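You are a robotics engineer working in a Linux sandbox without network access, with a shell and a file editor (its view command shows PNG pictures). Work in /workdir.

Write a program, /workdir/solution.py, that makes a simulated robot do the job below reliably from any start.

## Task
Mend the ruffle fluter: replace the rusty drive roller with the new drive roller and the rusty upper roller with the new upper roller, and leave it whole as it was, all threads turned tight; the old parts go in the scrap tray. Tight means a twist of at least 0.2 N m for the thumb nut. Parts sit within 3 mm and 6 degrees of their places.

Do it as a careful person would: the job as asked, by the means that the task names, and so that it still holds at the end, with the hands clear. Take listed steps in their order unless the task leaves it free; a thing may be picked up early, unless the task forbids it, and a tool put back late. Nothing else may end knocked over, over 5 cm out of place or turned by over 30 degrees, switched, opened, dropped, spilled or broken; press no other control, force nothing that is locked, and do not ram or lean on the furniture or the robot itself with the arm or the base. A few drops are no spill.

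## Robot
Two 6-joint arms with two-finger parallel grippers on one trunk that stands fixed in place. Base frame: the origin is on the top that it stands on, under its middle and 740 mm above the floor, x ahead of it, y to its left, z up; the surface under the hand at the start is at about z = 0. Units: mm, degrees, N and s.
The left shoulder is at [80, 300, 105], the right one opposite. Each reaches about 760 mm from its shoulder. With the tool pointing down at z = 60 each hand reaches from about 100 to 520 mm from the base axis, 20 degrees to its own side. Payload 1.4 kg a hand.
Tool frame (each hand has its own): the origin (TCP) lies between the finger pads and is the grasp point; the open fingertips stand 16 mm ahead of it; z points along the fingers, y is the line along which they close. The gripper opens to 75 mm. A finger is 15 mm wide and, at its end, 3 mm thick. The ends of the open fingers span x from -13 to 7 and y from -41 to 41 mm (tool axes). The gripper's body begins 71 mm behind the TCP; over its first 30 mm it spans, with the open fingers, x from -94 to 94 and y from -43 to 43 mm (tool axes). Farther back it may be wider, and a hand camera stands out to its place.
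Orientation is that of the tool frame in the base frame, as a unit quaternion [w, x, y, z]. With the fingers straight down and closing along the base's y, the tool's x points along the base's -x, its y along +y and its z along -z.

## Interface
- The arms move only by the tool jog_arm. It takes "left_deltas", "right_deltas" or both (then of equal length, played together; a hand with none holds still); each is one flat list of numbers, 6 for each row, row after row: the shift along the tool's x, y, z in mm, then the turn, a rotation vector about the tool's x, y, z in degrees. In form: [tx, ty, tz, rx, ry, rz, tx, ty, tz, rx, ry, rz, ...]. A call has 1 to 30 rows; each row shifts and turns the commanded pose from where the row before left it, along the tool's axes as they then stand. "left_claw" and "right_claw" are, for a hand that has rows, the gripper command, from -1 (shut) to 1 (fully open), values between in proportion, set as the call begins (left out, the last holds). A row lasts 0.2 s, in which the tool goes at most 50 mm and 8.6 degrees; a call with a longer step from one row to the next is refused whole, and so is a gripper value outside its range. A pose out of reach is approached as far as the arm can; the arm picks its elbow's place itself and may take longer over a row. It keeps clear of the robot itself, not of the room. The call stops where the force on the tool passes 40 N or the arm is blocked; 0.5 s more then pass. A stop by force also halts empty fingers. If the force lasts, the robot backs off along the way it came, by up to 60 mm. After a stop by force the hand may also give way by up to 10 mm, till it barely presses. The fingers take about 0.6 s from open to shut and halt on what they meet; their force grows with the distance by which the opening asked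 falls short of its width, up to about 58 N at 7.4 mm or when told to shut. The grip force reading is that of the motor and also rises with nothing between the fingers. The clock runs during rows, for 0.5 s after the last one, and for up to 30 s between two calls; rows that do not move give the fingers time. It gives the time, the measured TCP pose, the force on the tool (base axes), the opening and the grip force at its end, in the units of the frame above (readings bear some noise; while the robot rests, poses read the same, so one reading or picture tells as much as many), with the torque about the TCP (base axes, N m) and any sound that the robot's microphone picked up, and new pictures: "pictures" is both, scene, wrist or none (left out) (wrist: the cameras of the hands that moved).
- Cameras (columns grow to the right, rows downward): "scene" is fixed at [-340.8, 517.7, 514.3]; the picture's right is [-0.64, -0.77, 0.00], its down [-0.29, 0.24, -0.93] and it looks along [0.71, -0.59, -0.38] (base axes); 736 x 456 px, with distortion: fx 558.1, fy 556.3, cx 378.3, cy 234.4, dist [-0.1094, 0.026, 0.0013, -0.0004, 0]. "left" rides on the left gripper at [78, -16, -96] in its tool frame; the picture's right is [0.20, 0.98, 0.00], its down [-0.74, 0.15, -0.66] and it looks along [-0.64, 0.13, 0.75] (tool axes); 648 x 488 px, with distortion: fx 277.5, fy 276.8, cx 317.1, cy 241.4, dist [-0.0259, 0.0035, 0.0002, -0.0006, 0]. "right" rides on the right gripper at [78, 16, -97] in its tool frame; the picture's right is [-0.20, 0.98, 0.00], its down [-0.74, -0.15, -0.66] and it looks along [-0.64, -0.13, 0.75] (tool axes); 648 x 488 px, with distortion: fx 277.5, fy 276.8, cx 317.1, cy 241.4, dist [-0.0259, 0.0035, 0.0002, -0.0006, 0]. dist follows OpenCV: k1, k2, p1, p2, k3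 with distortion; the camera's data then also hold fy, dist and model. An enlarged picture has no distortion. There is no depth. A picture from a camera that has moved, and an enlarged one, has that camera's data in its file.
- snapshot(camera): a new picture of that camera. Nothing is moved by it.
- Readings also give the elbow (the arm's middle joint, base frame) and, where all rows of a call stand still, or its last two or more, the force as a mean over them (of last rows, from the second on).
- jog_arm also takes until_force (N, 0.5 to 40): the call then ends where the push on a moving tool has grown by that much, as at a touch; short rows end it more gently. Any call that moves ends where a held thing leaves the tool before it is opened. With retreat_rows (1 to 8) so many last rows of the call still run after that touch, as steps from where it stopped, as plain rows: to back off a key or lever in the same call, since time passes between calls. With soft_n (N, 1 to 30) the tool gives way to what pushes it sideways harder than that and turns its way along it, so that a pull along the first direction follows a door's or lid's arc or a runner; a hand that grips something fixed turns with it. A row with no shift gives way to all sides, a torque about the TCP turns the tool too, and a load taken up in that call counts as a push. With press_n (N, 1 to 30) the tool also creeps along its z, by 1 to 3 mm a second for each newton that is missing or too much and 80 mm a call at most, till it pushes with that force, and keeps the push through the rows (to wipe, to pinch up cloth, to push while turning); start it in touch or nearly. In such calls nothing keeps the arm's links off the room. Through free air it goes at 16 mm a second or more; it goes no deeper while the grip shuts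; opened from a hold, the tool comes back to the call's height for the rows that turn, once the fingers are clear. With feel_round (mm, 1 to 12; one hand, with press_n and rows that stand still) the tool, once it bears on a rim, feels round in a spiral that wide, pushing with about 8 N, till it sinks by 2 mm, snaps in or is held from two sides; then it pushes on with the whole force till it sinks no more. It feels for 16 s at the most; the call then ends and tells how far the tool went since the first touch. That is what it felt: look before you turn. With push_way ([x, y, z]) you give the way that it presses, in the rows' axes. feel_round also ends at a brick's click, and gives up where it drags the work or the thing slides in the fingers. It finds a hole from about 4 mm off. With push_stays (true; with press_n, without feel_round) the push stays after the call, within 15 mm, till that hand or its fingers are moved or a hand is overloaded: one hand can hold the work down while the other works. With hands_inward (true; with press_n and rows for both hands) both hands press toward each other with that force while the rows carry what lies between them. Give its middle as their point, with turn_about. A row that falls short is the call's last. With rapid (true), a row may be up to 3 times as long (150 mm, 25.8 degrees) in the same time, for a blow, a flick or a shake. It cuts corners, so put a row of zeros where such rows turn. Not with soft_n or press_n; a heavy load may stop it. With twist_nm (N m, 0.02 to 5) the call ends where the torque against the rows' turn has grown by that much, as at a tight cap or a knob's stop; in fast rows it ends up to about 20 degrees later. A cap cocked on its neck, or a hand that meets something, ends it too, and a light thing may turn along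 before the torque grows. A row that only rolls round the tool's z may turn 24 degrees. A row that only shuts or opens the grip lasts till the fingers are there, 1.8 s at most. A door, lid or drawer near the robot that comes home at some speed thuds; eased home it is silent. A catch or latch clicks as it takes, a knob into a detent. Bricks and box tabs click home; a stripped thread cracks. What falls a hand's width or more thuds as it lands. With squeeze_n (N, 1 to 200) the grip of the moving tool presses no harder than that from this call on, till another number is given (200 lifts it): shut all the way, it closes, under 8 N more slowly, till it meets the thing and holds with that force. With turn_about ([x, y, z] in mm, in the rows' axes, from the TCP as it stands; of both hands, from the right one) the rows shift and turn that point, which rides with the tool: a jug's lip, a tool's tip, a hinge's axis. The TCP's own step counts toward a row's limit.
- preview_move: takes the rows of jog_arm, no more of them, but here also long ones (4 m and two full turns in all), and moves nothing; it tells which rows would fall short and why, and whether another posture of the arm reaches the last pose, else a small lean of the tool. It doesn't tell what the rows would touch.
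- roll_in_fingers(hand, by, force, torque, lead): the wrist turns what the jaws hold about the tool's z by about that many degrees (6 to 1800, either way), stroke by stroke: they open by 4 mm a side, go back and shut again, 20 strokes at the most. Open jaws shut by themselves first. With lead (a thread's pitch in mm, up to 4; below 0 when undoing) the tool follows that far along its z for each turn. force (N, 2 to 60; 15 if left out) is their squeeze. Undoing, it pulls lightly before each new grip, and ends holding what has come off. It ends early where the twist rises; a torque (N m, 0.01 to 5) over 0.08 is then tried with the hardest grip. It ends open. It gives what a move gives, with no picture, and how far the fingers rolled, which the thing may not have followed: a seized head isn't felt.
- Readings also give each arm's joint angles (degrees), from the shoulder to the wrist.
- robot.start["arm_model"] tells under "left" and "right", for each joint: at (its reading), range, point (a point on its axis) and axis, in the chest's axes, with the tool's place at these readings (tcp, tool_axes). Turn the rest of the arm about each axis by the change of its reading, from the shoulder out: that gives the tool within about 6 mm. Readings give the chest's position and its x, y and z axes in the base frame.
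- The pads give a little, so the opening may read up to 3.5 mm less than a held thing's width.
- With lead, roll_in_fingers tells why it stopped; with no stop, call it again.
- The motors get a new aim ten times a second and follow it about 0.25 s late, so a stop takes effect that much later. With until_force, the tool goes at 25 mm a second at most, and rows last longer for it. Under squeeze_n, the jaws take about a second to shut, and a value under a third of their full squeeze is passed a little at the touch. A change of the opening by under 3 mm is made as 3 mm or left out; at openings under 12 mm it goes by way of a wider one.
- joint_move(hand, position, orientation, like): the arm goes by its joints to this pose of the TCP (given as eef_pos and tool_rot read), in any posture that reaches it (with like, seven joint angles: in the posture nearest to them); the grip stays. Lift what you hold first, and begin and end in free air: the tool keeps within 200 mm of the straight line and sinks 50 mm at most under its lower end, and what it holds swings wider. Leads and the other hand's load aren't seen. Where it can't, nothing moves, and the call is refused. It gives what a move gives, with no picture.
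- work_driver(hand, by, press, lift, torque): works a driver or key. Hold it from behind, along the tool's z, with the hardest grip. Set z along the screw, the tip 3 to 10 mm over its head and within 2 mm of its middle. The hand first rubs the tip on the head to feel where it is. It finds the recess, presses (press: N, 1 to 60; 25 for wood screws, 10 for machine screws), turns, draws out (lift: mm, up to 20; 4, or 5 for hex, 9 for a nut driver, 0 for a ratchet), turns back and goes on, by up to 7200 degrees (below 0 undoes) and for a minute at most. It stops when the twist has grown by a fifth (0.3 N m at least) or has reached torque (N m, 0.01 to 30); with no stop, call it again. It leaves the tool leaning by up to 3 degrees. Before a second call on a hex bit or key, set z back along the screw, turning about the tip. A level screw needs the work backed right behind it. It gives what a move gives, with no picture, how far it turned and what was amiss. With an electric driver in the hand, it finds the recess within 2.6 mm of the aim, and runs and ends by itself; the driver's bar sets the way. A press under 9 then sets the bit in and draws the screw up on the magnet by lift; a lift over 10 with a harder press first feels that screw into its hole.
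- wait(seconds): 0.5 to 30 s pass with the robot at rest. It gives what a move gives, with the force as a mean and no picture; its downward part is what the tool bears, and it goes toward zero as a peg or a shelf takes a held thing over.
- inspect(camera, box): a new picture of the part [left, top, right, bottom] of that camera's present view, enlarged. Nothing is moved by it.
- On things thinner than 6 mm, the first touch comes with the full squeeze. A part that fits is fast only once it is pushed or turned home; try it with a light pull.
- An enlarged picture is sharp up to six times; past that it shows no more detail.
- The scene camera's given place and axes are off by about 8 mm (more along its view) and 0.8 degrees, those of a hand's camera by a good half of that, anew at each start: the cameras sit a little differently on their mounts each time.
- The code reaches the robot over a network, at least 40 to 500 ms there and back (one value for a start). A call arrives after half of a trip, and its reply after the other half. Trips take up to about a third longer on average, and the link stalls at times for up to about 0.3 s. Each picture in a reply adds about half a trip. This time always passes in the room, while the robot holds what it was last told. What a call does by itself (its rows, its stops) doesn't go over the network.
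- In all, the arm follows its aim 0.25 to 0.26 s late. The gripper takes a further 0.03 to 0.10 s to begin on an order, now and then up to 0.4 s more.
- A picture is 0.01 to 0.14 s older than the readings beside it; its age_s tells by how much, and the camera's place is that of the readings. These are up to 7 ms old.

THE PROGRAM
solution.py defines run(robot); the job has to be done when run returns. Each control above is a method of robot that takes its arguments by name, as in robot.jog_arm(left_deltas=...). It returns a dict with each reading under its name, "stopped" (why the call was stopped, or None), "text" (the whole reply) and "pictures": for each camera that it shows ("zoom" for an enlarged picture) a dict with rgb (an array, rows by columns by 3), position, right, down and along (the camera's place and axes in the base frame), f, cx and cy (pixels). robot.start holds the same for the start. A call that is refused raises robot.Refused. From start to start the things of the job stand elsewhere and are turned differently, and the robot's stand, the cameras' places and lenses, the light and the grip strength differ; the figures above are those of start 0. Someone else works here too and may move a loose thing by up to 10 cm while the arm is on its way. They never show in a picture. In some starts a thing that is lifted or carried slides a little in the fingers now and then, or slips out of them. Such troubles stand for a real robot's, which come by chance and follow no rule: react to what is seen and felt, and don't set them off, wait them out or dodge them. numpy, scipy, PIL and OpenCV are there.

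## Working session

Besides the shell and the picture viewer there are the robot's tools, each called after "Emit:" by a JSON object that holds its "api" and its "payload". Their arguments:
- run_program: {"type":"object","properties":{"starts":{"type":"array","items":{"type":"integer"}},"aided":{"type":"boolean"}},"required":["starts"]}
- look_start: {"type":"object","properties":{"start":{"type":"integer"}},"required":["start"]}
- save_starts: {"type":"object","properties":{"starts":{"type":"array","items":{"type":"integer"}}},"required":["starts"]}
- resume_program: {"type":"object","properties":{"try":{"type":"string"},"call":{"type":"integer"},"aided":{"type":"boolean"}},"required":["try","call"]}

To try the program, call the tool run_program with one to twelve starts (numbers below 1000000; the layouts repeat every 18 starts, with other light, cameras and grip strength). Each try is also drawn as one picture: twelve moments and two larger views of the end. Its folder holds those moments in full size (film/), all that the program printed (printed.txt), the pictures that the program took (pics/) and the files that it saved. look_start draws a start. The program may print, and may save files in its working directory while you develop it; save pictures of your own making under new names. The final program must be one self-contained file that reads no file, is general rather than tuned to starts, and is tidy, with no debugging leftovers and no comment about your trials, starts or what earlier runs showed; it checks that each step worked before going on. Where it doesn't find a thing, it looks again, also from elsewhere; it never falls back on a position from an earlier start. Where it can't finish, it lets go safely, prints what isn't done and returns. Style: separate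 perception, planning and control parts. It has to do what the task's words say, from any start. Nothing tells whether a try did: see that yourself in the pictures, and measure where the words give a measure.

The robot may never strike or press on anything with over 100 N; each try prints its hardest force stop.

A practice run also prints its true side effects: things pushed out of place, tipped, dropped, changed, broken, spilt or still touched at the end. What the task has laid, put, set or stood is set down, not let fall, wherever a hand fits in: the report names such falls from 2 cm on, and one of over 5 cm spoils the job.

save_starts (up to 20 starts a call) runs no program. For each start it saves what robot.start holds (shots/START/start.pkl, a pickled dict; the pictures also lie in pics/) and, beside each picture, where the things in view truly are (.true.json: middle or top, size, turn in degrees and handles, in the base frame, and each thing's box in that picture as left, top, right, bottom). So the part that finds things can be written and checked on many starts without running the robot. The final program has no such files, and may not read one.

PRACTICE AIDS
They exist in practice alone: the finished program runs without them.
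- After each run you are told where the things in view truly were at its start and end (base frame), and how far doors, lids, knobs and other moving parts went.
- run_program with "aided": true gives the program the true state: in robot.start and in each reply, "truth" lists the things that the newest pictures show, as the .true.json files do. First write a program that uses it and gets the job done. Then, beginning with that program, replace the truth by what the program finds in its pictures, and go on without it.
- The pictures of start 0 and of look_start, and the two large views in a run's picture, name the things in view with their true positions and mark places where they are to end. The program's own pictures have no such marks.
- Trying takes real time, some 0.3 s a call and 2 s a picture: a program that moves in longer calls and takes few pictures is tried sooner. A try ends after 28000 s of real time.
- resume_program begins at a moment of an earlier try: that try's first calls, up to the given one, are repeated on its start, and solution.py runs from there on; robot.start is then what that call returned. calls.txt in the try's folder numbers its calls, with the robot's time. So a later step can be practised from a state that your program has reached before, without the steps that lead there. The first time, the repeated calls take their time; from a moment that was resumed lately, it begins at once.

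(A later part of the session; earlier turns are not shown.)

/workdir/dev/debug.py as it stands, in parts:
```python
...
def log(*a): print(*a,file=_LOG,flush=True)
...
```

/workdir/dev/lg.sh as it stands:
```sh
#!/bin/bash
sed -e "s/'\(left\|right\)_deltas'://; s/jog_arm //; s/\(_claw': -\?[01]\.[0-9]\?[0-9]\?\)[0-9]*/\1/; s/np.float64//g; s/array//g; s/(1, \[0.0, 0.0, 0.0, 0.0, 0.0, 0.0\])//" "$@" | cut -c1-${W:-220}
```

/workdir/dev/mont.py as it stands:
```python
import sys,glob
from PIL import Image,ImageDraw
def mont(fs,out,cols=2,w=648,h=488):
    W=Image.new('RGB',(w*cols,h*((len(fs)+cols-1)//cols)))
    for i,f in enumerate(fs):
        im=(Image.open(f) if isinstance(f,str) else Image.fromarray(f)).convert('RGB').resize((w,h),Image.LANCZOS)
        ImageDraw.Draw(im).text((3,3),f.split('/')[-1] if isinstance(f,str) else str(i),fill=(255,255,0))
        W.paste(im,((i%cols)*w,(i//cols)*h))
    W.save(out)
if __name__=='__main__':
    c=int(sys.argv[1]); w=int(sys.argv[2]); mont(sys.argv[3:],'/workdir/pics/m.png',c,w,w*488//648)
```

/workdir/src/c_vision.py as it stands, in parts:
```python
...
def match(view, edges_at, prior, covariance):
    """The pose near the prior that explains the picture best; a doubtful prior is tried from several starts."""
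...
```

```bash
cd /workdir && W=190 dev/lg.sh runs/027_start42/log.txt | sed -n 488,542p | cut -c1-175
```

```text
  #310 t579.4 { (1, [0.6, 0.0, 2.9, -0.0, -0.0, 0.0])} -> p[312.9, 3.6, 95.7] F[3.0, -5.5, 6.4] M[0.48, 0.08, 0.08] op27.5 g60.2  
  #311 t580.3 { (1, [-0.0, 2.5, -0.1, -0.0, -0.0, 0.0])} -> p[313.0, 3.7, 95.6] F[1.5, -4.0, 5.7] M[0.52, 0.04, 0.09] op27.5 g59.7  
  #312 t581.2 { (1, [-0.1, 2.5, -0.1, -0.0, -0.0, 0.0])} -> p[313.2, 3.7, 95.5] F[-4.1, -1.0, 3.5] M[0.36, -0.1, 0.05] op27.5 g60.3  
  #313 t582.1 { (1, [-0.0, 2.3, -0.1, -0.0, -0.0, 0.0])} -> p[313.3, 3.7, 95.4] F[-6.5, 2.8, 0.1] M[0.29, -0.17, 0.09] op27.5 g60.1  
  #314 t583.0 { (1, [0.3, 2.4, -0.1, -0.0, -0.0, 0.0])} -> p[313.7, 3.6, 95.5] F[-5.4, 1.4, 1.3] M[0.27, -0.16, 0.14] op27.5 g59.7  
  #315 t583.9 { (1, [2.4, 0.5, -0.5, -0.0, -0.0, 0.0])} -> p[313.8, 3.6, 95.5] F[-2.7, -2.8, 3.4] M[0.38, -0.17, 0.17] op27.5 g60.2  
  #316 t584.8 { (1, [2.4, 0.2, -0.5, -0.0, -0.0, 0.0])} -> p[314.0, 3.8, 95.4] F[-1.2, -4.8, 4.0] M[0.45, -0.1, 0.2] op27.5 g59.8  
  #317 t585.7 { (1, [2.3, -0.0, -0.5, -0.0, -0.0, 0.0])} -> p[314.1, 4.0, 95.4] F[-0.5, -6.9, 5.2] M[0.46, -0.04, 0.22] op27.5 g59.5  
>>>> lower_in left new drive roller [0.0, 0.0, 52.0, 0.0, 0.0, 0.0]
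>>>>> lower left new drive roller [0.0, 0.0, 52.0, 0.0, 0.0, 0.0]
  #318 t587.0 { (3, [-10.0, -14.0, 0.4, 0.2, 0.1, -0.1])} -> p[312.2, 0.9, 91.2] F[2.0, -2.8, -0.4] M[0.17, 0.12, -0.06] op27.5 g59.9  
  #319 t587.9 { (1, [-5.0, -0.3, -11.5, -0.5, -2.0, 0.3])} -> p[313.1, 1.2, 91.2] F[1.6, -2.2, -4.8] M[0.09, 0.03, 0.0] op27.5 g59.5  
  #320 t589.2 { (3, [-4.1, -1.7, -24.2, 0.7, 2.1, -0.1])} -> p[311.0, 1.6, 120.2] F[-2.3, 3.8, -5.8] M[-0.07, -0.01, -0.05] op27.5 g60.4  
  fit100 score 0.94 n162 f278 d[ 0.2 -0.4 -0.6 -0.   0.1  0. ] sd[0.1 0.3 0.3 0.1 0.1 0.1] 0.3s
  fit101 score 0.51 n209 f328 d[ 0.1  3.8 -5.   5.6 -0.  -0.6] sd[0.2 0.6 0.6 0.3 0.6 0.2] 0.6s
  fit102 score 0.79 n269 f328 d[-0.1 -0.4  1.  10.2 -0.1 -0. ] sd[0.2 0.2 0.3 0.2 1.  0.1] 2.5s
  = gauge new drive roller True [-0.5, -0.4, 116.2, 9.5, -0.9, 0.0]  err[0.5, -0.8, -0.4] tilt99 grip [-0.3, 0.5, 3.8, -116.0, -115.4, 21.7]
  #323 t593.1 { (2, [2.1, 2.7, 2.0, -0.4, -11.5, 0.6])} -> p[312.1, 7.0, 111.5] F[6.2, -7.4, 0.1] M[0.19, -0.04, 0.09] op27.5 g59.6  
  #324 t594.0 { (1, [-2.7, 1.7, 0.2, -0.2, -0.5, -0.1])} -> p[311.9, 6.7, 111.1] F[1.1, -1.7, -3.5] M[0.14, 0.02, 0.03] op27.5 g59.5  
  #325 t594.9 { (1, [-2.5, 1.8, -0.3, -0.3, -0.5, -0.1])} -> p[313.1, 5.7, 111.6] F[4.8, -4.2, -2.4] M[0.21, 0.05, -0.02] op27.5 g59.5  
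  #326 t595.8 { (1, [-1.6, 0.8, -0.1, -0.1, -0.3, -0.0])} -> p[314.4, 3.7, 112.0] F[3.8, -3.5, -1.3] M[0.17, 0.04, 0.0] op27.5 g60.1  
>>>> lower_in left new drive roller [0.0, 0.0, 52.0, 0.0, 0.0, 0.0]
>>>>> lower left new drive roller [0.0, 0.0, 52.0, 0.0, 0.0, 0.0]
  #327 t597.1 { (3, [12.7, -3.2, 17.6, 1.4, 1.6, -1.1])} -> p[312.9, 5.4, 103.5] F[0.8, -1.5, 0.8] M[0.28, -0.07, -0.05] op27.5 g60.3  
  #328 t598.4 { (3, [3.5, 0.8, 7.8, -0.0, 0.0, 0.9])} -> p[312.8, 4.9, 98.8] F[1.6, -2.9, 2.2] M[0.53, 0.03, 0.09] op27.5 g60.1  
>>>> feel_for left new drive roller [0.0, 0.0, 52.0, 0.0, 0.0, 0.0]
  #329 t599.3 { (1, [1.2, 0.1, 2.8, 0.0, 0.0, 0.0])} -> p[312.7, 4.6, 98.3] F[0.8, -1.4, 3.1] M[0.43, 0.04, 0.05] op27.5 g60.5  
  #330 t600.2 { (1, [-0.9, 1.1, 0.3, -0.0, -0.0, -0.0])} -> p[312.7, 4.5, 98.3] F[-0.5, -0.7, 1.8] M[0.36, 0.02, 0.03] op27.5 g59.8  
  #331 t601.1 { (1, [-0.8, 1.1, 0.3, -0.0, -0.0, -0.0])} -> p[312.7, 4.5, 98.3] F[-0.5, -0.7, 2.8] M[0.43, 0.04, 0.02] op27.5 g60.1  
  #332 t602.0 { (1, [-0.8, 1.1, 0.3, -0.0, -0.0, -0.0])} -> p[312.8, 4.6, 98.3] F[-2.9, 0.7, 1.4] M[0.4, -0.04, 0.02] op27.5 g60.4  
  #333 t602.9 { (1, [-0.9, 1.1, 0.3, -0.0, -0.0, -0.0])} -> p[313.0, 4.4, 98.2] F[-5.2, 2.6, 0.8] M[0.24, -0.1, 0.02] op27.5 g60.0  
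  #334 t603.7 { (1, [-0.2, 2.5, -0.0, -0.0, -0.0, -0.0])} -> p[313.1, 4.3, 97.8] F[-7.1, 3.9, 0.3] M[0.26, -0.18, 0.11] op27.5 g59.8  
>>>> lower_in left new drive roller [0.0, 0.0, 52.0, 0.0, 0.0, 0.0]
>>>>> lower left new drive roller [0.0, 0.0, 52.0, 0.0, 0.0, 0.0]
  #335 t605.1 { (3, [4.9, -5.9, -1.4, -0.8, 0.4, 0.2])} -> p[312.4, 3.8, 97.5] F[5.4, -5.8, 6.3] M[0.37, 0.14, -0.03] op27.5 g60.2  
>>>> feel_for left new drive roller [0.0, 0.0, 52.0, 0.0, 0.0, 0.0]
  #336 t606.0 { (1, [1.2, 0.0, 2.8, 0.0, 0.0, 0.0])} -> p[312.2, 2.7, 95.0] F[2.6, -2.1, 3.9] M[0.38, 0.17, 0.01] op27.5 g59.8  
  #337 t606.9 { (1, [1.2, 0.8, -0.5, -0.0, -0.0, -0.0])} -> p[312.9, 3.2, 94.7] F[1.9, -4.1, 3.7] M[0.4, 0.14, 0.01] op27.5 g60.1  
>>>> lower_in left new drive roller [0.0, 0.0, 52.0, 0.0, 0.0, 0.0]
>>>>> lower left new drive roller [0.0, 0.0, 52.0, 0.0, 0.0, 0.0]
  #338 t608.2 { (3, [-0.1, -0.6, 2.9, 0.2, 0.2, -0.1])} -> p[312.7, 3.0, 94.4] F[2.4, -1.7, 3.3] M[0.32, 0.11, 0.01] op27.5 g59.4  
>>>> feel_for left new drive roller [0.0, 0.0, 52.0, 0.0, 0.0, 0.0]
  #339 t609.1 { (1, [1.1, 0.0, 2.8, 0.0, -0.0, 0.0])} -> p[312.9, 3.0, 94.2] F[0.2, -2.1, 4.7] M[0.45, 0.04, 0.06] op27.5 g59.5  
  #340 t610.0 { (1, [1.3, -0.0, -0.5, -0.0, -0.0, -0.0])} -> p[312.8, 2.8, 93.9] F[1.0, -2.5, 4.7] M[0.47, 0.05, 0.06] op27.5 g60.0  
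  #341 t610.9 { (1, [1.4, 0.2, -0.6, -0.0, -0.0, -0.0])} -> p[313.1, 1.6, 87.6] F[-1.3, -0.3, -1.6] M[0.09, 0.09, 0.05] op27.5 g60.2  
>>>> lower_in left new drive roller [0.0, 0.0, 52.0, 0.0, 0.0, 0.0]
>>>>> lower left new drive roller [0.0, 0.0, 52.0, 0.0, 0.0, 0.0]
  #342 t612.2 { (3, [-1.0, -0.3, 4.8, -0.0, 0.0, 0.0])} -> p[313.1, 1.5, 86.3] F[0.8, -3.3, 3.6] M[0.15, 0.05, 0.05] op27.5 g59.9  
  #343 t613.1 { (1, [-10.1, -2.6, -12.1, -0.3, -1.9, 0.2])} -> p[312.7, 1.1, 87.1] F[0.2, -1.1, -3.8] M[0.04, -0.03, 0.0] op27.5 g60.2  
  #344 t614.4 { (3, [-7.8, 0.9, -26.8, 0.6, 2.0, -0.0])} -> p[313.7, 1.9, 106.9] F[1.7, -2.8, -5.6] M[-0.06, -0.03, 0.01] op27.5 g60.5  
  fit103 score 0.78 n195 f278 d[-0.  -0.8  0.2 -0.1  0.1  0.1] sd[0.1 0.3 0.2 0.1 0.1 0.1] 2.2s
  fit104 score 0.48 n239 f344 d[-0.4 -1.5  5.3  6.2 -0.1 -0.6] sd[0.3 0.4 0.6 0.4 0.6 0.2] 2.5s
  fit105 score 0.73 n255 f344 d[ 0.  -0.3  0.7 10.1 -0.1 -0.2] sd[0.2 0.3 0.3 0.2 1.  0.2] 4.6s
  = gauge new drive roller True [0.6, -1.6, 102.8, 10.8, 0.9, -0.4]  err[-0.4, -1.0, -1.0] tilt101 grip [-0.9, 0.5, 3.2, -109.7, -109.6, 30.7]
!! seat the new drive roller lies badly in the hand call 346
```

```bash
cd /workdir && for s in 41 42; do n=$(grep -n '>>> seat left new drive' runs/027_start$s/log.txt | head -1 | cut -d: -f1); W=190 dev/lg.sh runs/027_start$s/log.txt | sed -n "$n,$((n+26))p" | cut -c1-165; echo; done; for d in runs/027_*; do echo $d $(awk '/>>> seat/{printf "| %s ", $5} /feel_for/{printf "f"} ' $d/log.txt); done
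```

```text
>>> seat left new drive roller [0.0, 0.0, 52.0, 0.0, 0.0, 0.0]
>>>> hover left new drive roller [0.0, 0.0, 130.0, 0.0, 0.0, 0.0]
  #303 t569.4 { (19, [-287.3, -45.2, -25.7, 6.6, 1.2, 35.1])} -> p[267.5, -33.2, 133.7] F[-0.3, -0.7, -2.1] M[0.19, 0.02, -0.01] op27.5 g58.5  
  fit100 score 0.75 n207 f310 d[ 0.4 -1.3  0.5  0.8  0.  -0.1] sd[0.2 0.4 0.4 0.3 0.6 0.2] 1.2s
  fit101 score 0.75 n208 f310 d[ 0.4 -1.4  0.5  0.8  0.  -0.1] sd[0.2 0.4 0.4 0.3 1.  0.2] 4.1s
  = gauge new drive roller True [1.0, -0.9, 126.2, 2.2, 0.1, -0.3]  err[-0.0, -1.4, -0.2] tilt92 grip [-1.4, 0.4, 5.7, -121.5, -121.7, 11.5]
  #305 t572.9 { (2, [3.6, 0.5, 6.0, -1.1, -3.1, -0.2])} -> p[268.5, -31.4, 117.0] F[6.2, -10.9, 1.9] M[0.26, 0.0, 0.1] op27.5 g58.4  
  fit102 score 0.74 n148 f278 d[-1.2 -0.6 -0.4 -0.   0.1  0.2] sd[0.1 0.5 0.4 0.2 0.1 0.1] 1.5s
  fit103 score 0.82 n193 f311 d[ 0.1  0.1 -0.1  0.1  0.   0.1] sd[0.2 0.3 0.4 0.3 0.6 0.1] 2.1s
  = gauge new drive roller True [1.7, 1.0, 110.6, 0.5, -0.5, -0.3]  err[-0.4, -1.5, 1.5] tilt91 grip [-1.2, 0.5, 5.8, -121.5, -121.6, 11.6]
  #308 t575.5 { (1, [-0.5, -1.3, 2.6, 0.4, -0.5, -0.4])} -> p[267.2, -30.8, 113.5] F[4.0, -5.9, -0.8] M[0.18, 0.04, 0.0] op27.5 g58.1  
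  #309 t576.4 { (1, [-1.0, -0.5, -0.3, -0.0, -0.5, -0.2])} -> p[266.7, -31.7, 113.3] F[2.5, -3.5, -2.6] M[0.18, 0.03, -0.07] op27.5 g57.6  
>>>> lower_in left new drive roller [0.0, 0.0, 52.0, 0.0, 0.0, 0.0]
>>>>> lower left new drive roller [0.0, 0.0, 52.0, 0.0, 0.0, 0.0]
  #310 t577.7 { (3, [3.5, 0.9, 12.6, 0.1, 0.7, -0.0])} -> p[266.2, -31.1, 107.4] F[3.3, -6.4, 2.3] M[0.33, 0.08, 0.01] op27.5 g57.9  
  #311 t579.0 { (3, [2.2, 0.9, 13.0, 0.4, 1.1, 0.3])} -> p[266.1, -31.5, 105.3] F[-0.2, -0.6, 2.6] M[0.27, -0.03, 0.02] op27.5 g57.8  
>>>> feel_for left new drive roller [0.0, 0.0, 52.0, 0.0, 0.0, 0.0]
  #312 t579.9 { (1, [0.5, 0.2, 3.0, 0.0, -0.0, 0.0])} -> p[266.2, -31.7, 103.8] F[1.6, -4.3, 4.0] M[0.46, 0.01, 0.03] op27.5 g58.4  
  #313 t580.7 { (1, [-0.2, 2.4, -0.2, 0.0, -0.0, -0.0])} -> p[266.4, -31.7, 103.7] F[-2.5, -0.4, 2.0] M[0.37, -0.07, 0.1] op27.5 g58.0  
>>>> lower_in left new drive roller [0.0, 0.0, 52.0, 0.0, 0.0, 0.0]
>>>>> lower left new drive roller [0.0, 0.0, 52.0, 0.0, 0.0, 0.0]
  #314 t582.0 { (3, [1.6, -0.8, 1.6, -0.1, 0.2, -0.3])} -> p[266.8, -31.7, 100.7] F[2.2, -5.5, 4.4] M[0.41, 0.03, 0.03] op27.5 g58.2  
>>>> feel_for left new drive roller [0.0, 0.0, 52.0, 0.0, 0.0, 0.0]
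  #315 t582.9 { (1, [0.5, 0.2, 3.0, -0.0, 0.0, 0.0])} -> p[266.7, -32.1, 100.0] F[1.5, -3.4, 4.2] M[0.44, 0.05, -0.11] op27.5 g57.9  
  #316 t583.8 { (1, [0.5, 1.9, -0.2, 0.0, -0.0, -0.0])} -> p[266.8, -32.1, 99.9] F[0.7, -2.9, 3.4] M[0.41, -0.01, 0.03] op27.5 g57.9  
  #317 t584.6 { (1, [0.5, 1.8, -0.2, 0.0, -0.0, -0.0])} -> p[267.0, -32.2, 99.9] F[-1.1, -0.5, 2.3] M[0.37, -0.1, 0.02] op27.5 g58.2  
  #318 t585.5 { (1, [0.6, 1.5, -0.2, 0.0, -0.0, -0.0])} -> p[267.2, -32.1, 99.8] F[-4.3, 0.9, 2.5] M[0.36, -0.19, 0.05] op27.5 g57.9  

>>> seat left new drive roller [0.0, 0.0, 52.0, 0.0, 0.0, 0.0]
>>>> hover left new drive roller [0.0, 0.0, 130.0, 0.0, 0.0, 0.0]
  #293 t562.4 { (19, [-271.9, -3.1, -25.1, 3.3, 0.8, 12.8])} -> p[313.5, 2.7, 129.9] F[4.7, -6.0, 0.4] M[0.1, 0.07, 0.0] op27.5 g59.8  
  fit97 score 0.82 n246 f327 d[0.5 0.5 1.4 1.  0.  0.2] sd[0.1 0.1 0.3 0.2 0.6 0.1] 1.8s
  = gauge new drive roller True [2.7, 2.4, 126.3, 2.4, 0.4, 0.2]  err[1.8, 0.9, 1.9] tilt93 grip [0.2, 0.5, 4.5, -121.7, -121.3, 11.7]
  #295 t564.4 { (2, [0.9, -2.6, 8.8, -1.0, -2.9, 0.4])} -> p[311.1, 1.9, 111.3] F[7.0, -8.7, 0.9] M[0.14, -0.01, 0.01] op27.5 g60.4  
  fit98 score 0.81 n222 f278 d[ 1.1  0.   3.1 -0.4 -0.   0.2] sd[0.1 0.3 0.2 0.1 0.1 0.1] 1.7s
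  fit99 score 0.86 n230 f328 d[ 0.1 -0.  -0.1  0.1  0.   0.1] sd[0.1 0.1 0.3 0.3 0.6 0.1] 1.4s
  = gauge new drive roller True [-0.7, 0.5, 105.5, 1.3, 0.4, -0.2]  err[0.3, -0.0, -0.7] tilt91 grip [0.2, 0.7, 4.6, -121.8, -121.2, 11.7]
  #298 t567.0 { (1, [2.5, 3.6, -2.4, -0.6, -0.9, -0.6])} -> p[312.9, 5.0, 112.6] F[1.5, -2.7, -2.6] M[0.14, -0.03, 0.04] op27.5 g60.6  
  #299 t567.9 { (1, [-1.5, 0.7, -0.8, 0.0, -0.2, -0.1])} -> p[313.0, 5.1, 112.7] F[0.5, -3.3, -3.0] M[0.11, 0.03, 0.06] op27.5 g60.0  
  #300 t568.8 { (1, [-1.5, 0.6, -0.7, 0.0, -0.2, -0.1])} -> p[312.7, 4.5, 112.8] F[1.6, -2.4, -2.9] M[0.13, 0.01, 0.01] op27.5 g60.3  
  #301 t569.6 { (1, [-1.0, 0.9, -0.7, -0.1, -0.1, -0.0])} -> p[314.0, 3.6, 114.3] F[-1.8, 1.9, -6.0] M[0.09, -0.02, 0.04] op27.5 g60.2  
>>>> lower_in left new drive roller [0.0, 0.0, 52.0, 0.0, 0.0, 0.0]
>>>>> lower left new drive roller [0.0, 0.0, 52.0, 0.0, 0.0, 0.0]
  #302 t570.9 { (3, [5.7, -2.3, 15.2, 0.5, 0.9, -0.3])} -> p[312.4, 3.9, 105.5] F[4.2, -5.4, -0.1] M[0.22, 0.08, -0.04] op27.5 g60.3  
  #303 t572.2 { (3, [3.3, 1.0, 12.2, 0.3, 0.5, 0.6])} -> p[313.2, 3.9, 102.4] F[3.1, -5.5, 3.2] M[0.46, 0.05, 0.03] op27.5 g59.7  
>>>> feel_for left new drive roller [0.0, 0.0, 52.0, 0.0, 0.0, 0.0]
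  #304 t573.1 { (1, [0.7, 0.1, 2.9, 0.0, 0.0, 0.0])} -> p[313.0, 3.7, 99.9] F[3.1, -4.4, 4.2] M[0.4, 0.1, -0.02] op27.5 g60.4  
  #305 t574.0 { (1, [-0.3, 2.5, -0.0, -0.0, -0.0, 0.0])} -> p[313.3, 3.8, 99.7] F[0.4, -1.1, 2.4] M[0.34, -0.04, 0.08] op27.5 g59.6  
>>>> lower_in left new drive roller [0.0, 0.0, 52.0, 0.0, 0.0, 0.0]
>>>>> lower left new drive roller [0.0, 0.0, 52.0, 0.0, 0.0, 0.0]
  #306 t575.3 { (3, [1.6, -1.9, 2.8, 0.1, -0.0, -0.1])} -> p[313.2, 3.8, 99.6] F[3.5, -4.3, 5.0] M[0.47, 0.08, 0.05] op27.5 g59.9  
>>>> feel_for left new drive roller [0.0, 0.0, 52.0, 0.0, 0.0, 0.0]
  #307 t576.2 { (1, [0.7, 0.1, 2.9, -0.0, -0.0, 0.0])} -> p[312.6, 3.3, 96.3] F[1.7, -4.6, 4.9] M[0.48, -0.03, 0.01] op27.5 g60.1  
  #308 t577.1 { (1, [0.7, 1.2, -0.2, -0.0, -0.0, 0.0])} -> p[312.7, 3.4, 96.2] F[0.3, -3.5, 4.1] M[0.46, -0.01, 0.07] op27.5 g60.1  
>>>> lower_in left new drive roller [0.0, 0.0, 52.0, 0.0, 0.0, 0.0]

runs/027_start26 | drive | upper | [0.0, | thumb | thumb
runs/027_start27
runs/027_start28 | drive | upper | [0.0, | thumb | thumb
runs/027_start34 | drive | upper | [0.0, f| thumb ff| thumb
runs/027_start36 | drive | upper | [0.0, | thumb | thumb f
runs/027_start37 | drive | upper | [0.0, fff| thumb | thumb f
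runs/027_start38 | drive | upper f| [0.0, | thumb | thumb
runs/027_start39 | drive ff| upper | [0.0, | thumb f| thumb
runs/027_start40 | drive | upper | [0.0, | thumb | thumb
runs/027_start41 | drive ffffff| drive | upper ff| [0.0, | thumb | thumb
runs/027_start42 | drive ffffff| drive | upper | [0.0, | thumb f| thumb
runs/027_start43 | drive | upper | [0.0, | thumb f| thumb f
```

```bash
cd /workdir && grep -n -i "cradle\|new upper" runs/027_start43/log.txt | W=150 dev/lg.sh | head -24; grep -n -i "= .*\(cradle\|new upper\)" runs/027_start41/log.txt | W=150 dev/lg.sh | head -4;  grep -n -i "= .*\(cradle\|new upper\|new drive\)" runs/027_start36/log.txt | W=150 dev/lg.sh | head -12
```

```text
35:>>> search cradle [0.0, 280.0, 0.0, 0.0, 0.0, 0.0]
36:>>>> look_for cradle right [-63.8, 64.5, 189.9, -97.1, 138.0, 11.1]
45:  = sight cradle [-8.0, 301.0, 20.2] [-7.5, 301.2, 0.1, 0.1, -0.0, 34.5]  err[0.5, 1.1, -0.4] tilt0 
71:>>> search new upper roller [-7.5, 301.2, 0.1, 0.1, -0.0, 34.5]
72:>>>> look_for new upper roller right [-79.8, 45.7, 189.9, -99.8, 138.4, 9.6]
86:  = sight new upper roller [40.9, 353.1, 13.7] [40.6, 353.1, 13.9, 0.0, 0.0, 36.4]  err[15.6, 29.1, -21.1] tilt90 
490:>> fit new upper roller
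491:>>> pick new upper roller ([0.0, 0.0, 80.0, 0.0, 0.0, 0.0])
492:>>>> reach_for new upper roller ([0.0, 0.0, 80.0, 0.0, 0.0, 0.0])
497:  = spot new upper roller True [22.6, 346.6, 13.8, 0.0, 0.0, 34.7]  err[-2.4, 23.6, -21.2] tilt90 
500:  = spot new upper roller False [22.6, 346.6, 13.8, 0.0, 0.0, 34.7]  err[21.6, 35.6, -21.2] tilt90 
501:!! expect the new upper roller is not where it was call 318
506:>> fit new upper roller
507:>>>> search cradle [-7.5, 301.2, 0.1, 0.1, -0.0, 34.5]
508:>>>>> look_for cradle right [-82.1, 39.6, 189.9, -99.7, 138.4, 9.7]
518:  = sight cradle [-31.1, 288.3, 19.1] [-31.1, 288.5, 0.2, 0.1, 0.0, 37.8]  err[-0.1, 1.5, -0.3] tilt0 
519:>>>> search new upper roller [22.6, 346.6, 13.8, 0.0, 0.0, 34.7]
520:>>>>> look_for new upper roller left [-31.1, 356.0, 190.0, -16.2, 168.0, 2.1]
535:  = sight new upper roller [-0.4, 315.8, 32.5] [2.3, 316.5, 35.2, 0.2, 0.1, 37.6]  err[2.3, 5.5, 0.2] tilt90 
536:>>> pick new upper roller ([0.0, 0.0, 80.0, 0.0, 0.0, 0.0])
537:>>>> reach_for new upper roller ([0.0, 0.0, 80.0, 0.0, 0.0, 0.0])
542:  = spot new upper roller True [4.4, 314.4, 35.2, 0.2, 0.1, 37.9]  err[4.4, 3.4, 0.2] tilt90 
545:  = spot new upper roller True [4.7, 313.6, 35.2, 0.2, 0.1, 37.7]  err[4.7, 2.6, 0.2] tilt90 
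550:>>>> lift left new upper roller
43:  = sight cradle [-11.3, 303.7, 20.3] None  
53:  = sight cradle [-9.0, 301.1, 18.8] [-9.0, 301.1, 0.0, 0.0, 0.0, 34.3]  err[1.0, 0.1, -0.5] tilt0 
92:  = sight new upper roller [39.1, 345.1, 13.8] [39.0, 345.1, 13.9, 0.0, 0.0, 33.2]  err[15.0, 21.1, -21.1] tilt90 
623:  = spot new upper roller True [17.9, 331.3, 13.8, 0.0, 0.0, 34.7]  err[-6.1, 7.3, -21.2] tilt90 
47:  = sight cradle [-70.6, 277.8, 19.0] None  
55:  = sight cradle [-102.2, 288.2, 18.5] None  
64:  = sight cradle [-70.7, 281.0, 22.5] [-72.9, 281.9, 0.6, 0.1, -0.0, -11.4]  err[-2.9, 4.9, 0.1] tilt0 
89:  = sight new drive roller [-114.0, 277.2, 39.8] [-112.1, 286.5, 39.9, 1.0, -0.1, -11.5]  err[-4.0, 2.2, 4.7] tilt90 
105:  = sight new upper roller [-16.7, 269.1, 13.9] [-16.9, 269.4, 13.8, 0.0, 0.0, -11.7]  err[13.1, 1.4, -21.2] tilt90 
459:  = spot new drive roller True [-112.0, 285.4, 39.8, 2.5, -0.2, -11.6]  err[-2.9, 1.1, 4.4] tilt90 
462:  = spot new drive roller True [-112.8, 284.8, 39.6, 1.8, -0.1, -12.1]  err[-3.8, 0.5, 4.3] tilt90 
471:  = gauge new drive roller True [-0.7, 2.3, 126.2, -0.3, 0.7, -0.2]  err[1.3, 1.8, 3.2] tilt90 grip [-2.4, 0.2, 3.2, -118.6, -118.9, 16.6]
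475:  = gauge new drive roller True [-0.8, 0.6, 100.8, 1.2, 0.8, -0.5]  err[0.1, 0.1, 0.6] tilt92 grip [-2.5, 0.1, 3.0, -118.6, -119.3, 16.2]
486:  = seat new drive roller None [0.3, -1.4, 52.9, -0.6, -0.3, -0.3]  err[0.2, 0.1, 1.1] tilt90 grip [-2.5, 0.1, 3.0, -118.6, -119.3, 16.2]
494:  = spot new drive roller True [-0.1, 0.2, 53.0, 0.1, -0.0, -0.0]  err[-0.1, 0.7, 1.0] tilt90 
503:  = spot new upper roller True [-35.5, 257.5, 13.9, 0.0, 0.0, -12.4]  err[-5.5, -10.5, -21.1] tilt90 
```

```bash
cd /workdir && W=150 dev/lg.sh runs/027_start36/log.txt | sed -n 35,106p | grep -v '^  #'
```

```text
  fit16 score 0.35 n299 f617 d[-35.1 135.1   4.4   0.5   0.4   5.6] sd[0.8 2.  0.9 0.1 0.1 0.3] 4.8s
  = sight scrap tray [0.5, -288.8, 13.9] [-0.4, -289.8, -0.1, -0.4, 0.4, -0.3]  err[-0.3, 0.3, -0.1] tilt0 
>>> search cradle [0.0, 280.0, 0.0, 0.0, 0.0, 0.0]
>>>> look_for cradle left [-20.3, 313.5, 190.0, 35.5, 168.5, -2.5]
>>>>>> withdraw right
  fit17 score 0.77 n521 f278 d[-3.   3.8 -4.8  0.4  0.6 -0.2] sd[0.2 0.4 0.5 0.1 0.1 0.1] 10.9s
  fit18 score 0.61 n202 f431 d[-72.9 -14.   -0.    0.    0.  -11.9] sd[0.3 0.2 0.5 0.2 0.2 0.2] 7.9s
  fit19 score 0.83 n202 f326 d[-23.3  -3.6   0.5   0.    0.1  -0.4] sd[0.3 0.2 0.4 0.2 0.2 0.2] 6.0s
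  fit20 score 0.72 n177 f326 d[24.6 47.9  0.  -0.  -0.1 -0.4] sd[0.3 0.3 0.6 0.2 0.2 0.2] 6.0s
  = sight cradle [-70.6, 277.8, 19.0] None  
>>>> look_for cradle left [-86.6, 313.5, 190.0, 45.8, 166.1, -3.2]
  fit21 score 0.76 n768 f278 d[-3.4 -2.2 -0.   0.   0.2 -0.3] sd[0.2 0.4 0.3 0.1 0.1 0.1] 4.9s
  fit22 score 0.14 n342 f504 d[-11.6 -10.9   0.   -0.   -0.   -7.2] sd[0.3 0.2 0.4 0.2 0.2 0.2] 5.9s
  fit23 score 0.54 n237 f406 d[-27.8   0.9  -0.    0.   -0.   -0.1] sd[0.4 0.2 0.5 0.2 0.2 0.2] 9.8s
  fit24 score 0.56 n213 f406 d[-6.1 52.8 -0.   0.  -0.  -0.1] sd[0.3 0.4 0.5 0.2 0.2 0.2] 7.0s
  = sight cradle [-102.2, 288.2, 18.5] None  
>>>> look_for cradle left [-40.8, 279.9, 190.0, -53.7, 163.4, 3.0]
  fit25 score 0.00 n0 f278 d[0. 0. 0. 0. 0. 0.] sd[2.3 1.6 1.5 0.2 0.2 0.3] 0.1s
  = anchor False
  fit26 score 0.90 n229 f448 d[-70.5   0.7   4.1  -0.1  -0.6 -11.4] sd[0.1 0.3 0.3 0.2 0.2 0.1] 4.2s
  fit27 score 0.93 n227 f420 d[-17.8  -1.8   4.    0.   -0.6  -0.2] sd[0.1 0.3 0.3 0.2 0.2 0.1] 1.9s
  fit28 score 0.67 n159 f420 d[ 6.7 83.8 -0.6  0.2 -0.  -0.2] sd[0.6 0.2 0.7 0.3 0.2 0.2] 8.2s
  = sight cradle [-70.7, 281.0, 22.5] [-72.9, 281.9, 0.6, 0.1, -0.0, -11.4]  err[-2.9, 4.9, 0.1] tilt0 
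>>> search new drive roller [-72.9, 281.9, 0.6, 0.1, -0.0, -11.4]
>>>> look_for new drive roller left [-89.4, 308.9, 190.0, 48.9, 165.2, -3.4]
  fit29 score 0.77 n687 f278 d[-0.8 -0.5 -1.3  0.1  0.2  0. ] sd[0.2 0.4 0.3 0.1 0.1 0.1] 6.9s
  fit30 score 0.38 n122 f566 d[-18.2 -30.    0.   -0.   -0.   -5.6] sd[2.  0.4 0.5 0.2 0.2 1.2] 7.3s
  fit31 score 0.20 n50 f789 d[ 8.3  4.6  0.   0.  -0.  -5.4] sd[8.5 1.  0.4 0.2 0.2 5.5] 6.7s
  fit32 score 0.71 n303 f434 d[ 2.2 -4.6  0.7  0.   0.  -0.4] sd[0.2 0.3 0.5 0.2 0.2 0.1] 6.4s
  fit33 score 0.47 n303 f434 d[-2.3  2.8  0.4 -0.  -0.  -0.5] sd[0.2 0.2 0.5 0.2 0.2 0.1] 7.8s
  fit34 score 0.50 n299 f587 d[ 3.6 -3.3  0.1  0.  -0.  -0.6] sd[0.3 0.2 0.5 0.2 0.2 0.2] 5.6s
  fit35 score 0.58 n273 f587 d[77.7  2.9  0.6 -0.   0.  -0.5] sd[0.2 0.2 0.5 0.2 0.2 0.1] 4.5s
  fit36 score 0.49 n230 f639 d[-0.8 -5.2 -0.5  0.   0.2 -2.5] sd[0.4 0.2 0.5 0.2 0.2 0.3] 5.6s
  fit37 score 0.47 n235 f639 d[  0.8 -14.3  -0.8   0.   -0.1   2.1] sd[0.4 0.2 0.5 0.2 0.2 0.2] 5.3s
  fit38 score 0.37 n267 f639 d[-0.7 -4.2 -0.4  0.   0.2 -3.4] sd[0.3 0.2 0.5 0.2 0.2 0.2] 5.7s
  fit39 score 0.44 n254 f639 d[ 0.4 -3.2 -0.4 -0.  -0.1  1.4] sd[0.3 0.3 0.5 0.2 0.2 0.2] 6.2s
  fit40 score 0.38 n293 f639 d[  1.2 -10.5  -0.8  -0.    0.1  -2.3] sd[0.3 0.3 0.5 0.2 0.2 0.2] 5.8s
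  fit41 score 0.75 n243 f639 d[78.  -8.1 -0.7  0.  -0.1  1. ] sd[0.1 0.2 0.4 0.2 0.2 0.1] 4.8s
  fit42 score 0.55 n257 f479 d[  0.6 -10.7  -0.4   0.    0.2  -3. ] sd[0.2 0.4 0.5 0.2 0.2 0.1] 6.9s
  fit43 score 0.45 n248 f479 d[ -0.8 -17.2  -0.8  -0.   -0.    0. ] sd[0.2 0.2 0.5 0.2 0.2 0.2] 4.7s
  fit44 score 0.49 n271 f479 d[ -1.4 -11.3  -0.4  -0.    0.1  -1.7] sd[0.2 0.3 0.5 0.2 0.2 0.1] 5.8s
  fit45 score 0.36 n250 f479 d[ 1.6 -4.9 -0.3 -0.   0.  -0.2] sd[0.2 0.3 0.5 0.2 0.2 0.2] 6.5s
  fit46 score 0.63 n301 f479 d[-0.1 -3.6 -0.4  0.1  0.1 -2.3] sd[0.2 0.3 0.5 0.2 0.2 0.1] 7.5s
  fit47 score 0.66 n304 f479 d[  0.2 -10.5  -0.9   0.    0.   -0. ] sd[0.1 0.2 0.4 0.2 0.2 0.1] 4.7s
  fit48 score 0.86 n304 f434 d[-1.6  1.4  3.6  0.9  0.   0.2] sd[0.2 0.1 0.5 0.4 8.  0.1] 6.1s
  = sight new drive roller [-114.0, 277.2, 39.8] [-112.1, 286.5, 39.9, 1.0, -0.1, -11.5]  err[-4.0, 2.2, 4.7] tilt90 
>>> search new upper roller [-72.9, 281.9, 0.6, 0.1, -0.0, -11.4]
>>>> look_for new upper roller left [-88.9, 317.6, 190.0, 45.8, 166.1, -3.2]
  fit49 score 0.78 n764 f278 d[ 1.2  1.  -0.8  0.   0.1  0.3] sd[0.2 0.3 0.2 0.1 0.1 0.1] 4.1s
  fit50 score 0.75 n88 f644 d[42.  -0.9  0.   0.  -0.  -0.4] sd[0.3 0.4 0.5 0.2 0.2 0.3] 2.7s
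  fit51 score 0.43 n61 f806 d[ 0.8 -2.2  0.  -0.   0.  -0.1] sd[0.5 1.8 0.4 0.2 0.2 0.9] 3.3s
  fit52 score 0.95 n39 f499 d[ 3.2 -2.4  0.   0.  -0.  -0.9] sd[0.4 0.7 0.5 0.2 0.2 0.4] 0.6s
  fit53 score 0.63 n219 f668 d[ 3.5 -2.6  0.1  0.  -0.  -0.6] sd[0.3 0.2 0.4 0.2 0.2 0.2] 2.4s
  fit54 score 0.69 n103 f753 d[-2.7  5.2  0.  -0.  -0.   0.1] sd[0.4 0.2 0.5 0.2 0.2 0.3] 1.5s
  fit55 score 0.73 n179 f753 d[-2.5  3.2 -0.3 -0.   0.  -0.3] sd[0.3 0.2 0.5 0.2 0.2 0.2] 2.5s
  fit56 score 0.69 n219 f753 d[-1.3 -1.  -0.1  0.   0.  -0.1] sd[0.3 0.2 0.4 0.2 0.2 0.2] 1.8s
  fit57 score 0.22 n145 f1008 d[ 13.2 -22.8   0.    0.    0.   10.6] sd[0.5 1.  0.5 0.2 0.2 0.5] 1.3s
  fit58 score 0.24 n225 f1008 d[  7.3 -24.6   0.1   0.   -0.    6.1] sd[0.5 1.  0.5 0.2 0.2 0.4] 1.4s
  fit59 score 0.80 n151 f753 d[-2.6 -0.2  2.9 -1.6  0.  -1.2] sd[0.8 0.2 1.1 1.6 8.  1.1] 1.2s
  = sight new upper roller [-16.7, 269.1, 13.9] [-16.9, 269.4, 13.8, 0.0, 0.0, -11.7]  err[13.1, 1.4, -21.2] tilt90 
CHECKPOINT 2 call 58
```

```bash
cd /workdir && W=150 dev/lg.sh runs/027_start34/log.txt | sed -n 183,300p | grep -v '^  #' | awk '!/^  fit/ || $3>0.6' | cut -c1-135
```

```text
>>>>> pulls_off left
!! pulls_off a part slipped from the left hand call 121
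>> free_hand
>> take_off left thumb nut
>>> pick left thumb nut ([-120.0, 190.0, 0.0, 0.0, 0.0, 0.0])
>>>> reach_for left thumb nut ([-120.0, 190.0, 0.0, 0.0, 0.0, 0.0])
  = transfer (left,[-0.7, 1.1, 40.4, 86.0, 149.0, -6.8],[-120.0, 190.0, 0.0, -0.0, -0.0, 0.0],True)
  fit60 score 0.70 n672 f278 d[ 0.6  2.6 -0.7  0.4 -0.1  0.2] sd[0.1 0.2 0.3 0.1 0.1 0.1] 4.3s
  = spot left thumb nut False [-21.0, 74.0, 101.0, -0.0, 0.0, 0.0]  err[-7.0, 12.0, -0.0] tilt41 
!! expect the left thumb nut is not where it was call 129
>> free_hand
>> take_off left thumb nut
>>>> search left thumb nut [-21.0, 74.0, 101.0, -0.0, 0.0, 0.0]
>>>>> look_for left thumb nut right [-33.1, 29.7, 190.0, -82.2, 152.1, 5.7]
>>>>>>> withdraw left
  fit62 score 0.76 n544 f278 d[-0.8  2.8  0.3  0.3  0.1 -0.3] sd[0.1 0.2 0.2 0.1 0.1 0.1] 2.2s
  fit70 score 0.79 n19 f1475 d[-0.3  2.4 -1.2 -2.4  0.   0.7] sd[0.5 2.2 0.8 4.4 0.2 1.2] 0.6s
  fit71 score 0.78 n18 f1475 d[-1.5  0.1 -5.4  0.9  0.  -0.2] sd[0.5 2.9 1.  5.5 0.2 1.5] 0.8s
  fit78 score 0.64 n22 f1475 d[ 0.6 -5.   2.4  3.8  0.  -1. ] sd[0.6 2.  0.5 4.1 0.2 1.1] 1.3s
  fit79 score 0.67 n24 f1475 d[-0.6 -3.7 -2.2  2.4  0.  -0.6] sd[0.5 1.5 0.4 3.1 0.2 0.9] 1.1s
  fit80 score 0.72 n18 f1475 d[-0.6  2.9 -2.2 -2.7  0.   0.7] sd[0.5 2.4 0.9 4.7 0.2 1.3] 1.0s
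  fit81 score 0.72 n18 f1475 d[-1.6  0.6 -6.   0.5 -0.  -0.1] sd[0.5 2.9 1.  5.7 0.2 1.6] 0.6s
  = sight left thumb nut [-12.3, 53.7, 118.0] [-21.0, 74.0, 101.0, -0.0, 0.0, 0.0]  err[-7.0, 12.0, -0.0] tilt41 
>>>>> look_for left thumb nut right [-26.8, 10.2, 190.0, -77.9, 154.2, 5.5]
  fit97 score 0.73 n598 f278 d[ 1.7  0.4  1.5  0.3 -0.2 -0.2] sd[0.1 0.2 0.2 0.1 0.1 0.1] 1.4s
  fit101 score 0.67 n30 f1369 d[ 0.   4.2  0.   0.   0.  -0. ] sd[0.5 0.6 0.5 0.2 0.2 8. ] 0.5s
  fit106 score 0.68 n34 f1369 d[ 2.1 -3.7  8.   4.9 -0.  -1.3] sd[0.6 1.5 0.5 3.2 0.2 0.9] 0.4s
  fit111 score 0.71 n28 f1369 d[ 1.   2.5  0.  -0.   0.  -0. ] sd[0.4 0.6 0.5 0.2 0.2 8. ] 0.4s
  fit115 score 0.61 n28 f1369 d[ 1.7  1.8  6.7 -3.8 -0.   1. ] sd[0.6 2.  0.5 4.9 0.2 1.3] 0.4s
  = sight left thumb nut [-12.5, 53.4, 117.9] [-12.6, 53.3, 101.0, -0.0, 0.0, -0.0]  err[1.5, -8.7, -0.0] tilt41 
>>> pick left thumb nut ([-120.0, 190.0, 0.0, 0.0, 0.0, 0.0])
>>>> reach_for left thumb nut ([-120.0, 190.0, 0.0, 0.0, 0.0, 0.0])
  = transfer (left,[-1.0, 1.6, 40.4, 84.7, 146.7, -8.9],[-120.0, 190.0, 0.0, 0.0, 0.0, 0.0],True)
>>>>>> withdraw right
  = spot left thumb nut False [-12.6, 53.3, 101.0, -0.0, 0.0, -0.0]  err[1.5, -8.7, -0.0] tilt41 
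!! expect the left thumb nut is not where it was call 151
>> free_hand
```

```bash
cd /workdir && python3 dev/mont.py 3 1500 runs/027_start34/fits/{061,070,101,111,062,097}.jpg && ls runs/027_start34/fits/061.jpg
```

```text
runs/027_start34/fits/061.jpg
```

View /workdir/pics/m.png

```text
read_image /workdir/pics/m.png failed: ret.returncode=1, ret.stderr=b'convert: the picture is 4500x2258 pixels; each side may be at most 4096\n'
```

```bash
cd /workdir && python3 dev/mont.py 3 460 runs/027_start34/fits/{061,070,101,111,062,097}.jpg
```

```text
(no output)
```

View /workdir/pics/m.png

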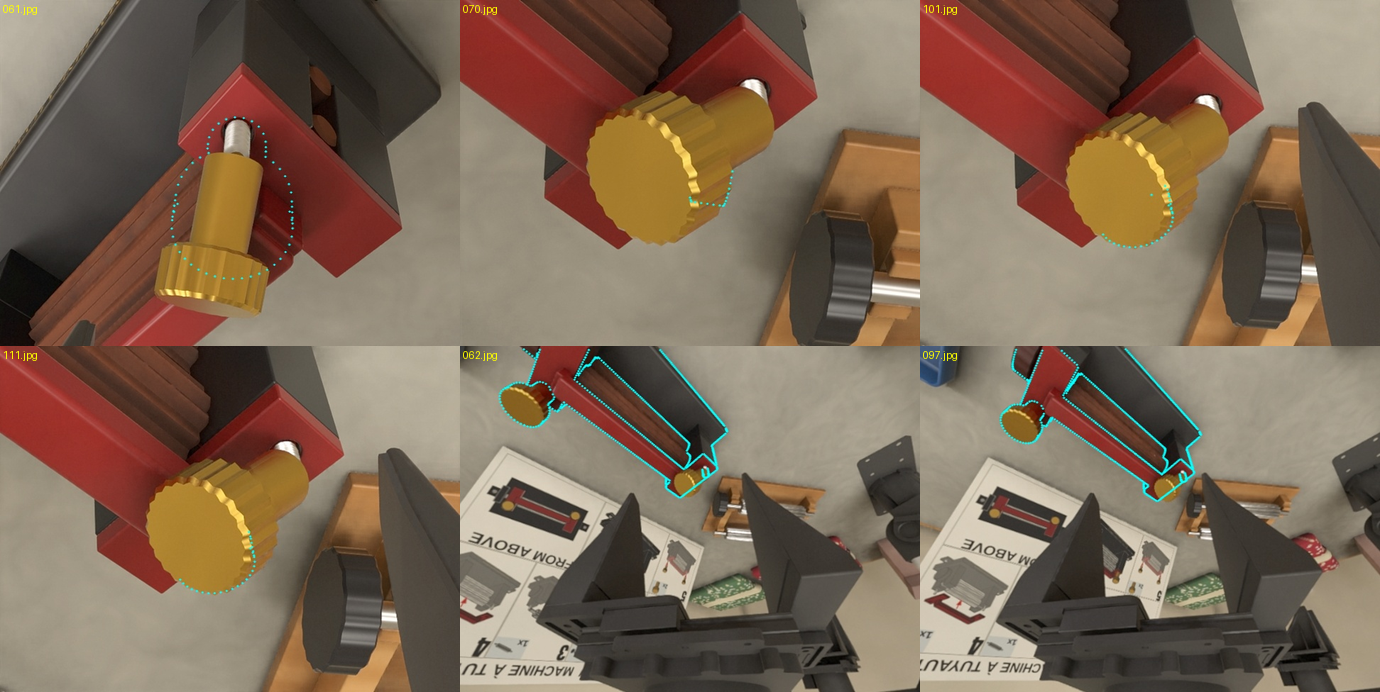

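```bash
cd /workdir && cat > dev/t30.py <<'EOF'
import glob,re,collections,numpy as np
S=collections.defaultdict(list)
for f in glob.glob('/workdir/runs/02[4-7]_*/log.txt'):
    last=[]
    for l in open(f):
        m=re.match(r'  fit\d+ score ([\d.]+) n(\d+)',l)
        if m: last.append((float(m[1]),int(m[2])));continue
        m=re.match(r'  = (spot|gauge) (.*?) (True|False) .*err\[(.*?)\]',l)
        if m and last:
            e=np.linalg.norm(eval(m[4]));n=m[2].replace('left ','').replace('right ','')
            S[m[1],n,m[3],'ok' if e<7 else 'off'].append(max(last)[0] if m[1]=='gauge' else last[-1][0])
        if l.startswith(('  = ','>','  #')): last=[]
for k in sorted(S): print(k,len(S[k]),np.percentile(S[k],[0,2,10,50]).round(2))
EOF
python3 dev/t30.py
```

```text
('gauge', 'new drive roller', 'True', 'off') 2 [0.61 0.61 0.63 0.71]
('gauge', 'new drive roller', 'True', 'ok') 53 [0.73 0.74 0.75 0.82]
('gauge', 'new upper roller', 'True', 'off') 1 [0.69 0.69 0.69 0.69]
('gauge', 'new upper roller', 'True', 'ok') 44 [0.71 0.75 0.77 0.83]
('gauge', 'rusty drive roller', 'True', 'off') 2 [0.96 0.96 0.96 0.96]
('gauge', 'rusty drive roller', 'True', 'ok') 44 [0.83 0.89 0.93 0.96]
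('gauge', 'rusty upper roller', 'True', 'off') 2 [0.94 0.94 0.94 0.94]
('gauge', 'rusty upper roller', 'True', 'ok') 44 [0.9  0.91 0.92 0.95]
('gauge', 'thumb nut', 'False', 'off') 1 [0.26 0.26 0.26 0.26]
('gauge', 'thumb nut', 'False', 'ok') 11 [0.15 0.17 0.24 0.41]
('gauge', 'thumb nut', 'True', 'off') 3 [0.61 0.63 0.69 1.  ]
('gauge', 'thumb nut', 'True', 'ok') 195 [0.56 0.83 0.89 0.97]
('gauge', 'yoke', 'True', 'ok') 68 [0.71 0.76 0.8  0.92]
('spot', 'new drive roller', 'False', 'off') 1 [0.14 0.14 0.14 0.14]
('spot', 'new drive roller', 'True', 'off') 3 [0.52 0.52 0.53 0.57]
('spot', 'new drive roller', 'True', 'ok') 73 [0.58 0.62 0.67 0.79]
('spot', 'new upper roller', 'False', 'off') 2 [0.06 0.06 0.08 0.18]
('spot', 'new upper roller', 'True', 'off') 4 [0.41 0.41 0.42 0.5 ]
('spot', 'new upper roller', 'True', 'ok') 72 [0.65 0.67 0.7  0.78]
('spot', 'rusty drive roller', 'True', 'off') 1 [0.95 0.95 0.95 0.95]
('spot', 'rusty drive roller', 'True', 'ok') 68 [0.54 0.55 0.61 0.76]
('spot', 'rusty upper roller', 'True', 'off') 2 [0.87 0.87 0.87 0.87]
('spot', 'rusty upper roller', 'True', 'ok') 67 [0.6  0.61 0.7  0.82]
('spot', 'scrap tray', 'True', 'off') 5 [0.89 0.89 0.9  0.95]
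('spot', 'scrap tray', 'True', 'ok') 41 [0.9  0.9  0.92 0.98]
('spot', 'thumb nut', 'False', 'off') 12 [0.   0.   0.   0.28]
('spot', 'thumb nut', 'False', 'ok') 5 [0.36 0.37 0.39 0.46]
('spot', 'thumb nut', 'True', 'off') 7 [0.51 0.52 0.56 0.6 ]
('spot', 'thumb nut', 'True', 'ok') 655 [0.53 0.68 0.77 0.88]
('spot', 'yoke', 'True', 'ok') 137 [0.65 0.67 0.73 0.91]
```

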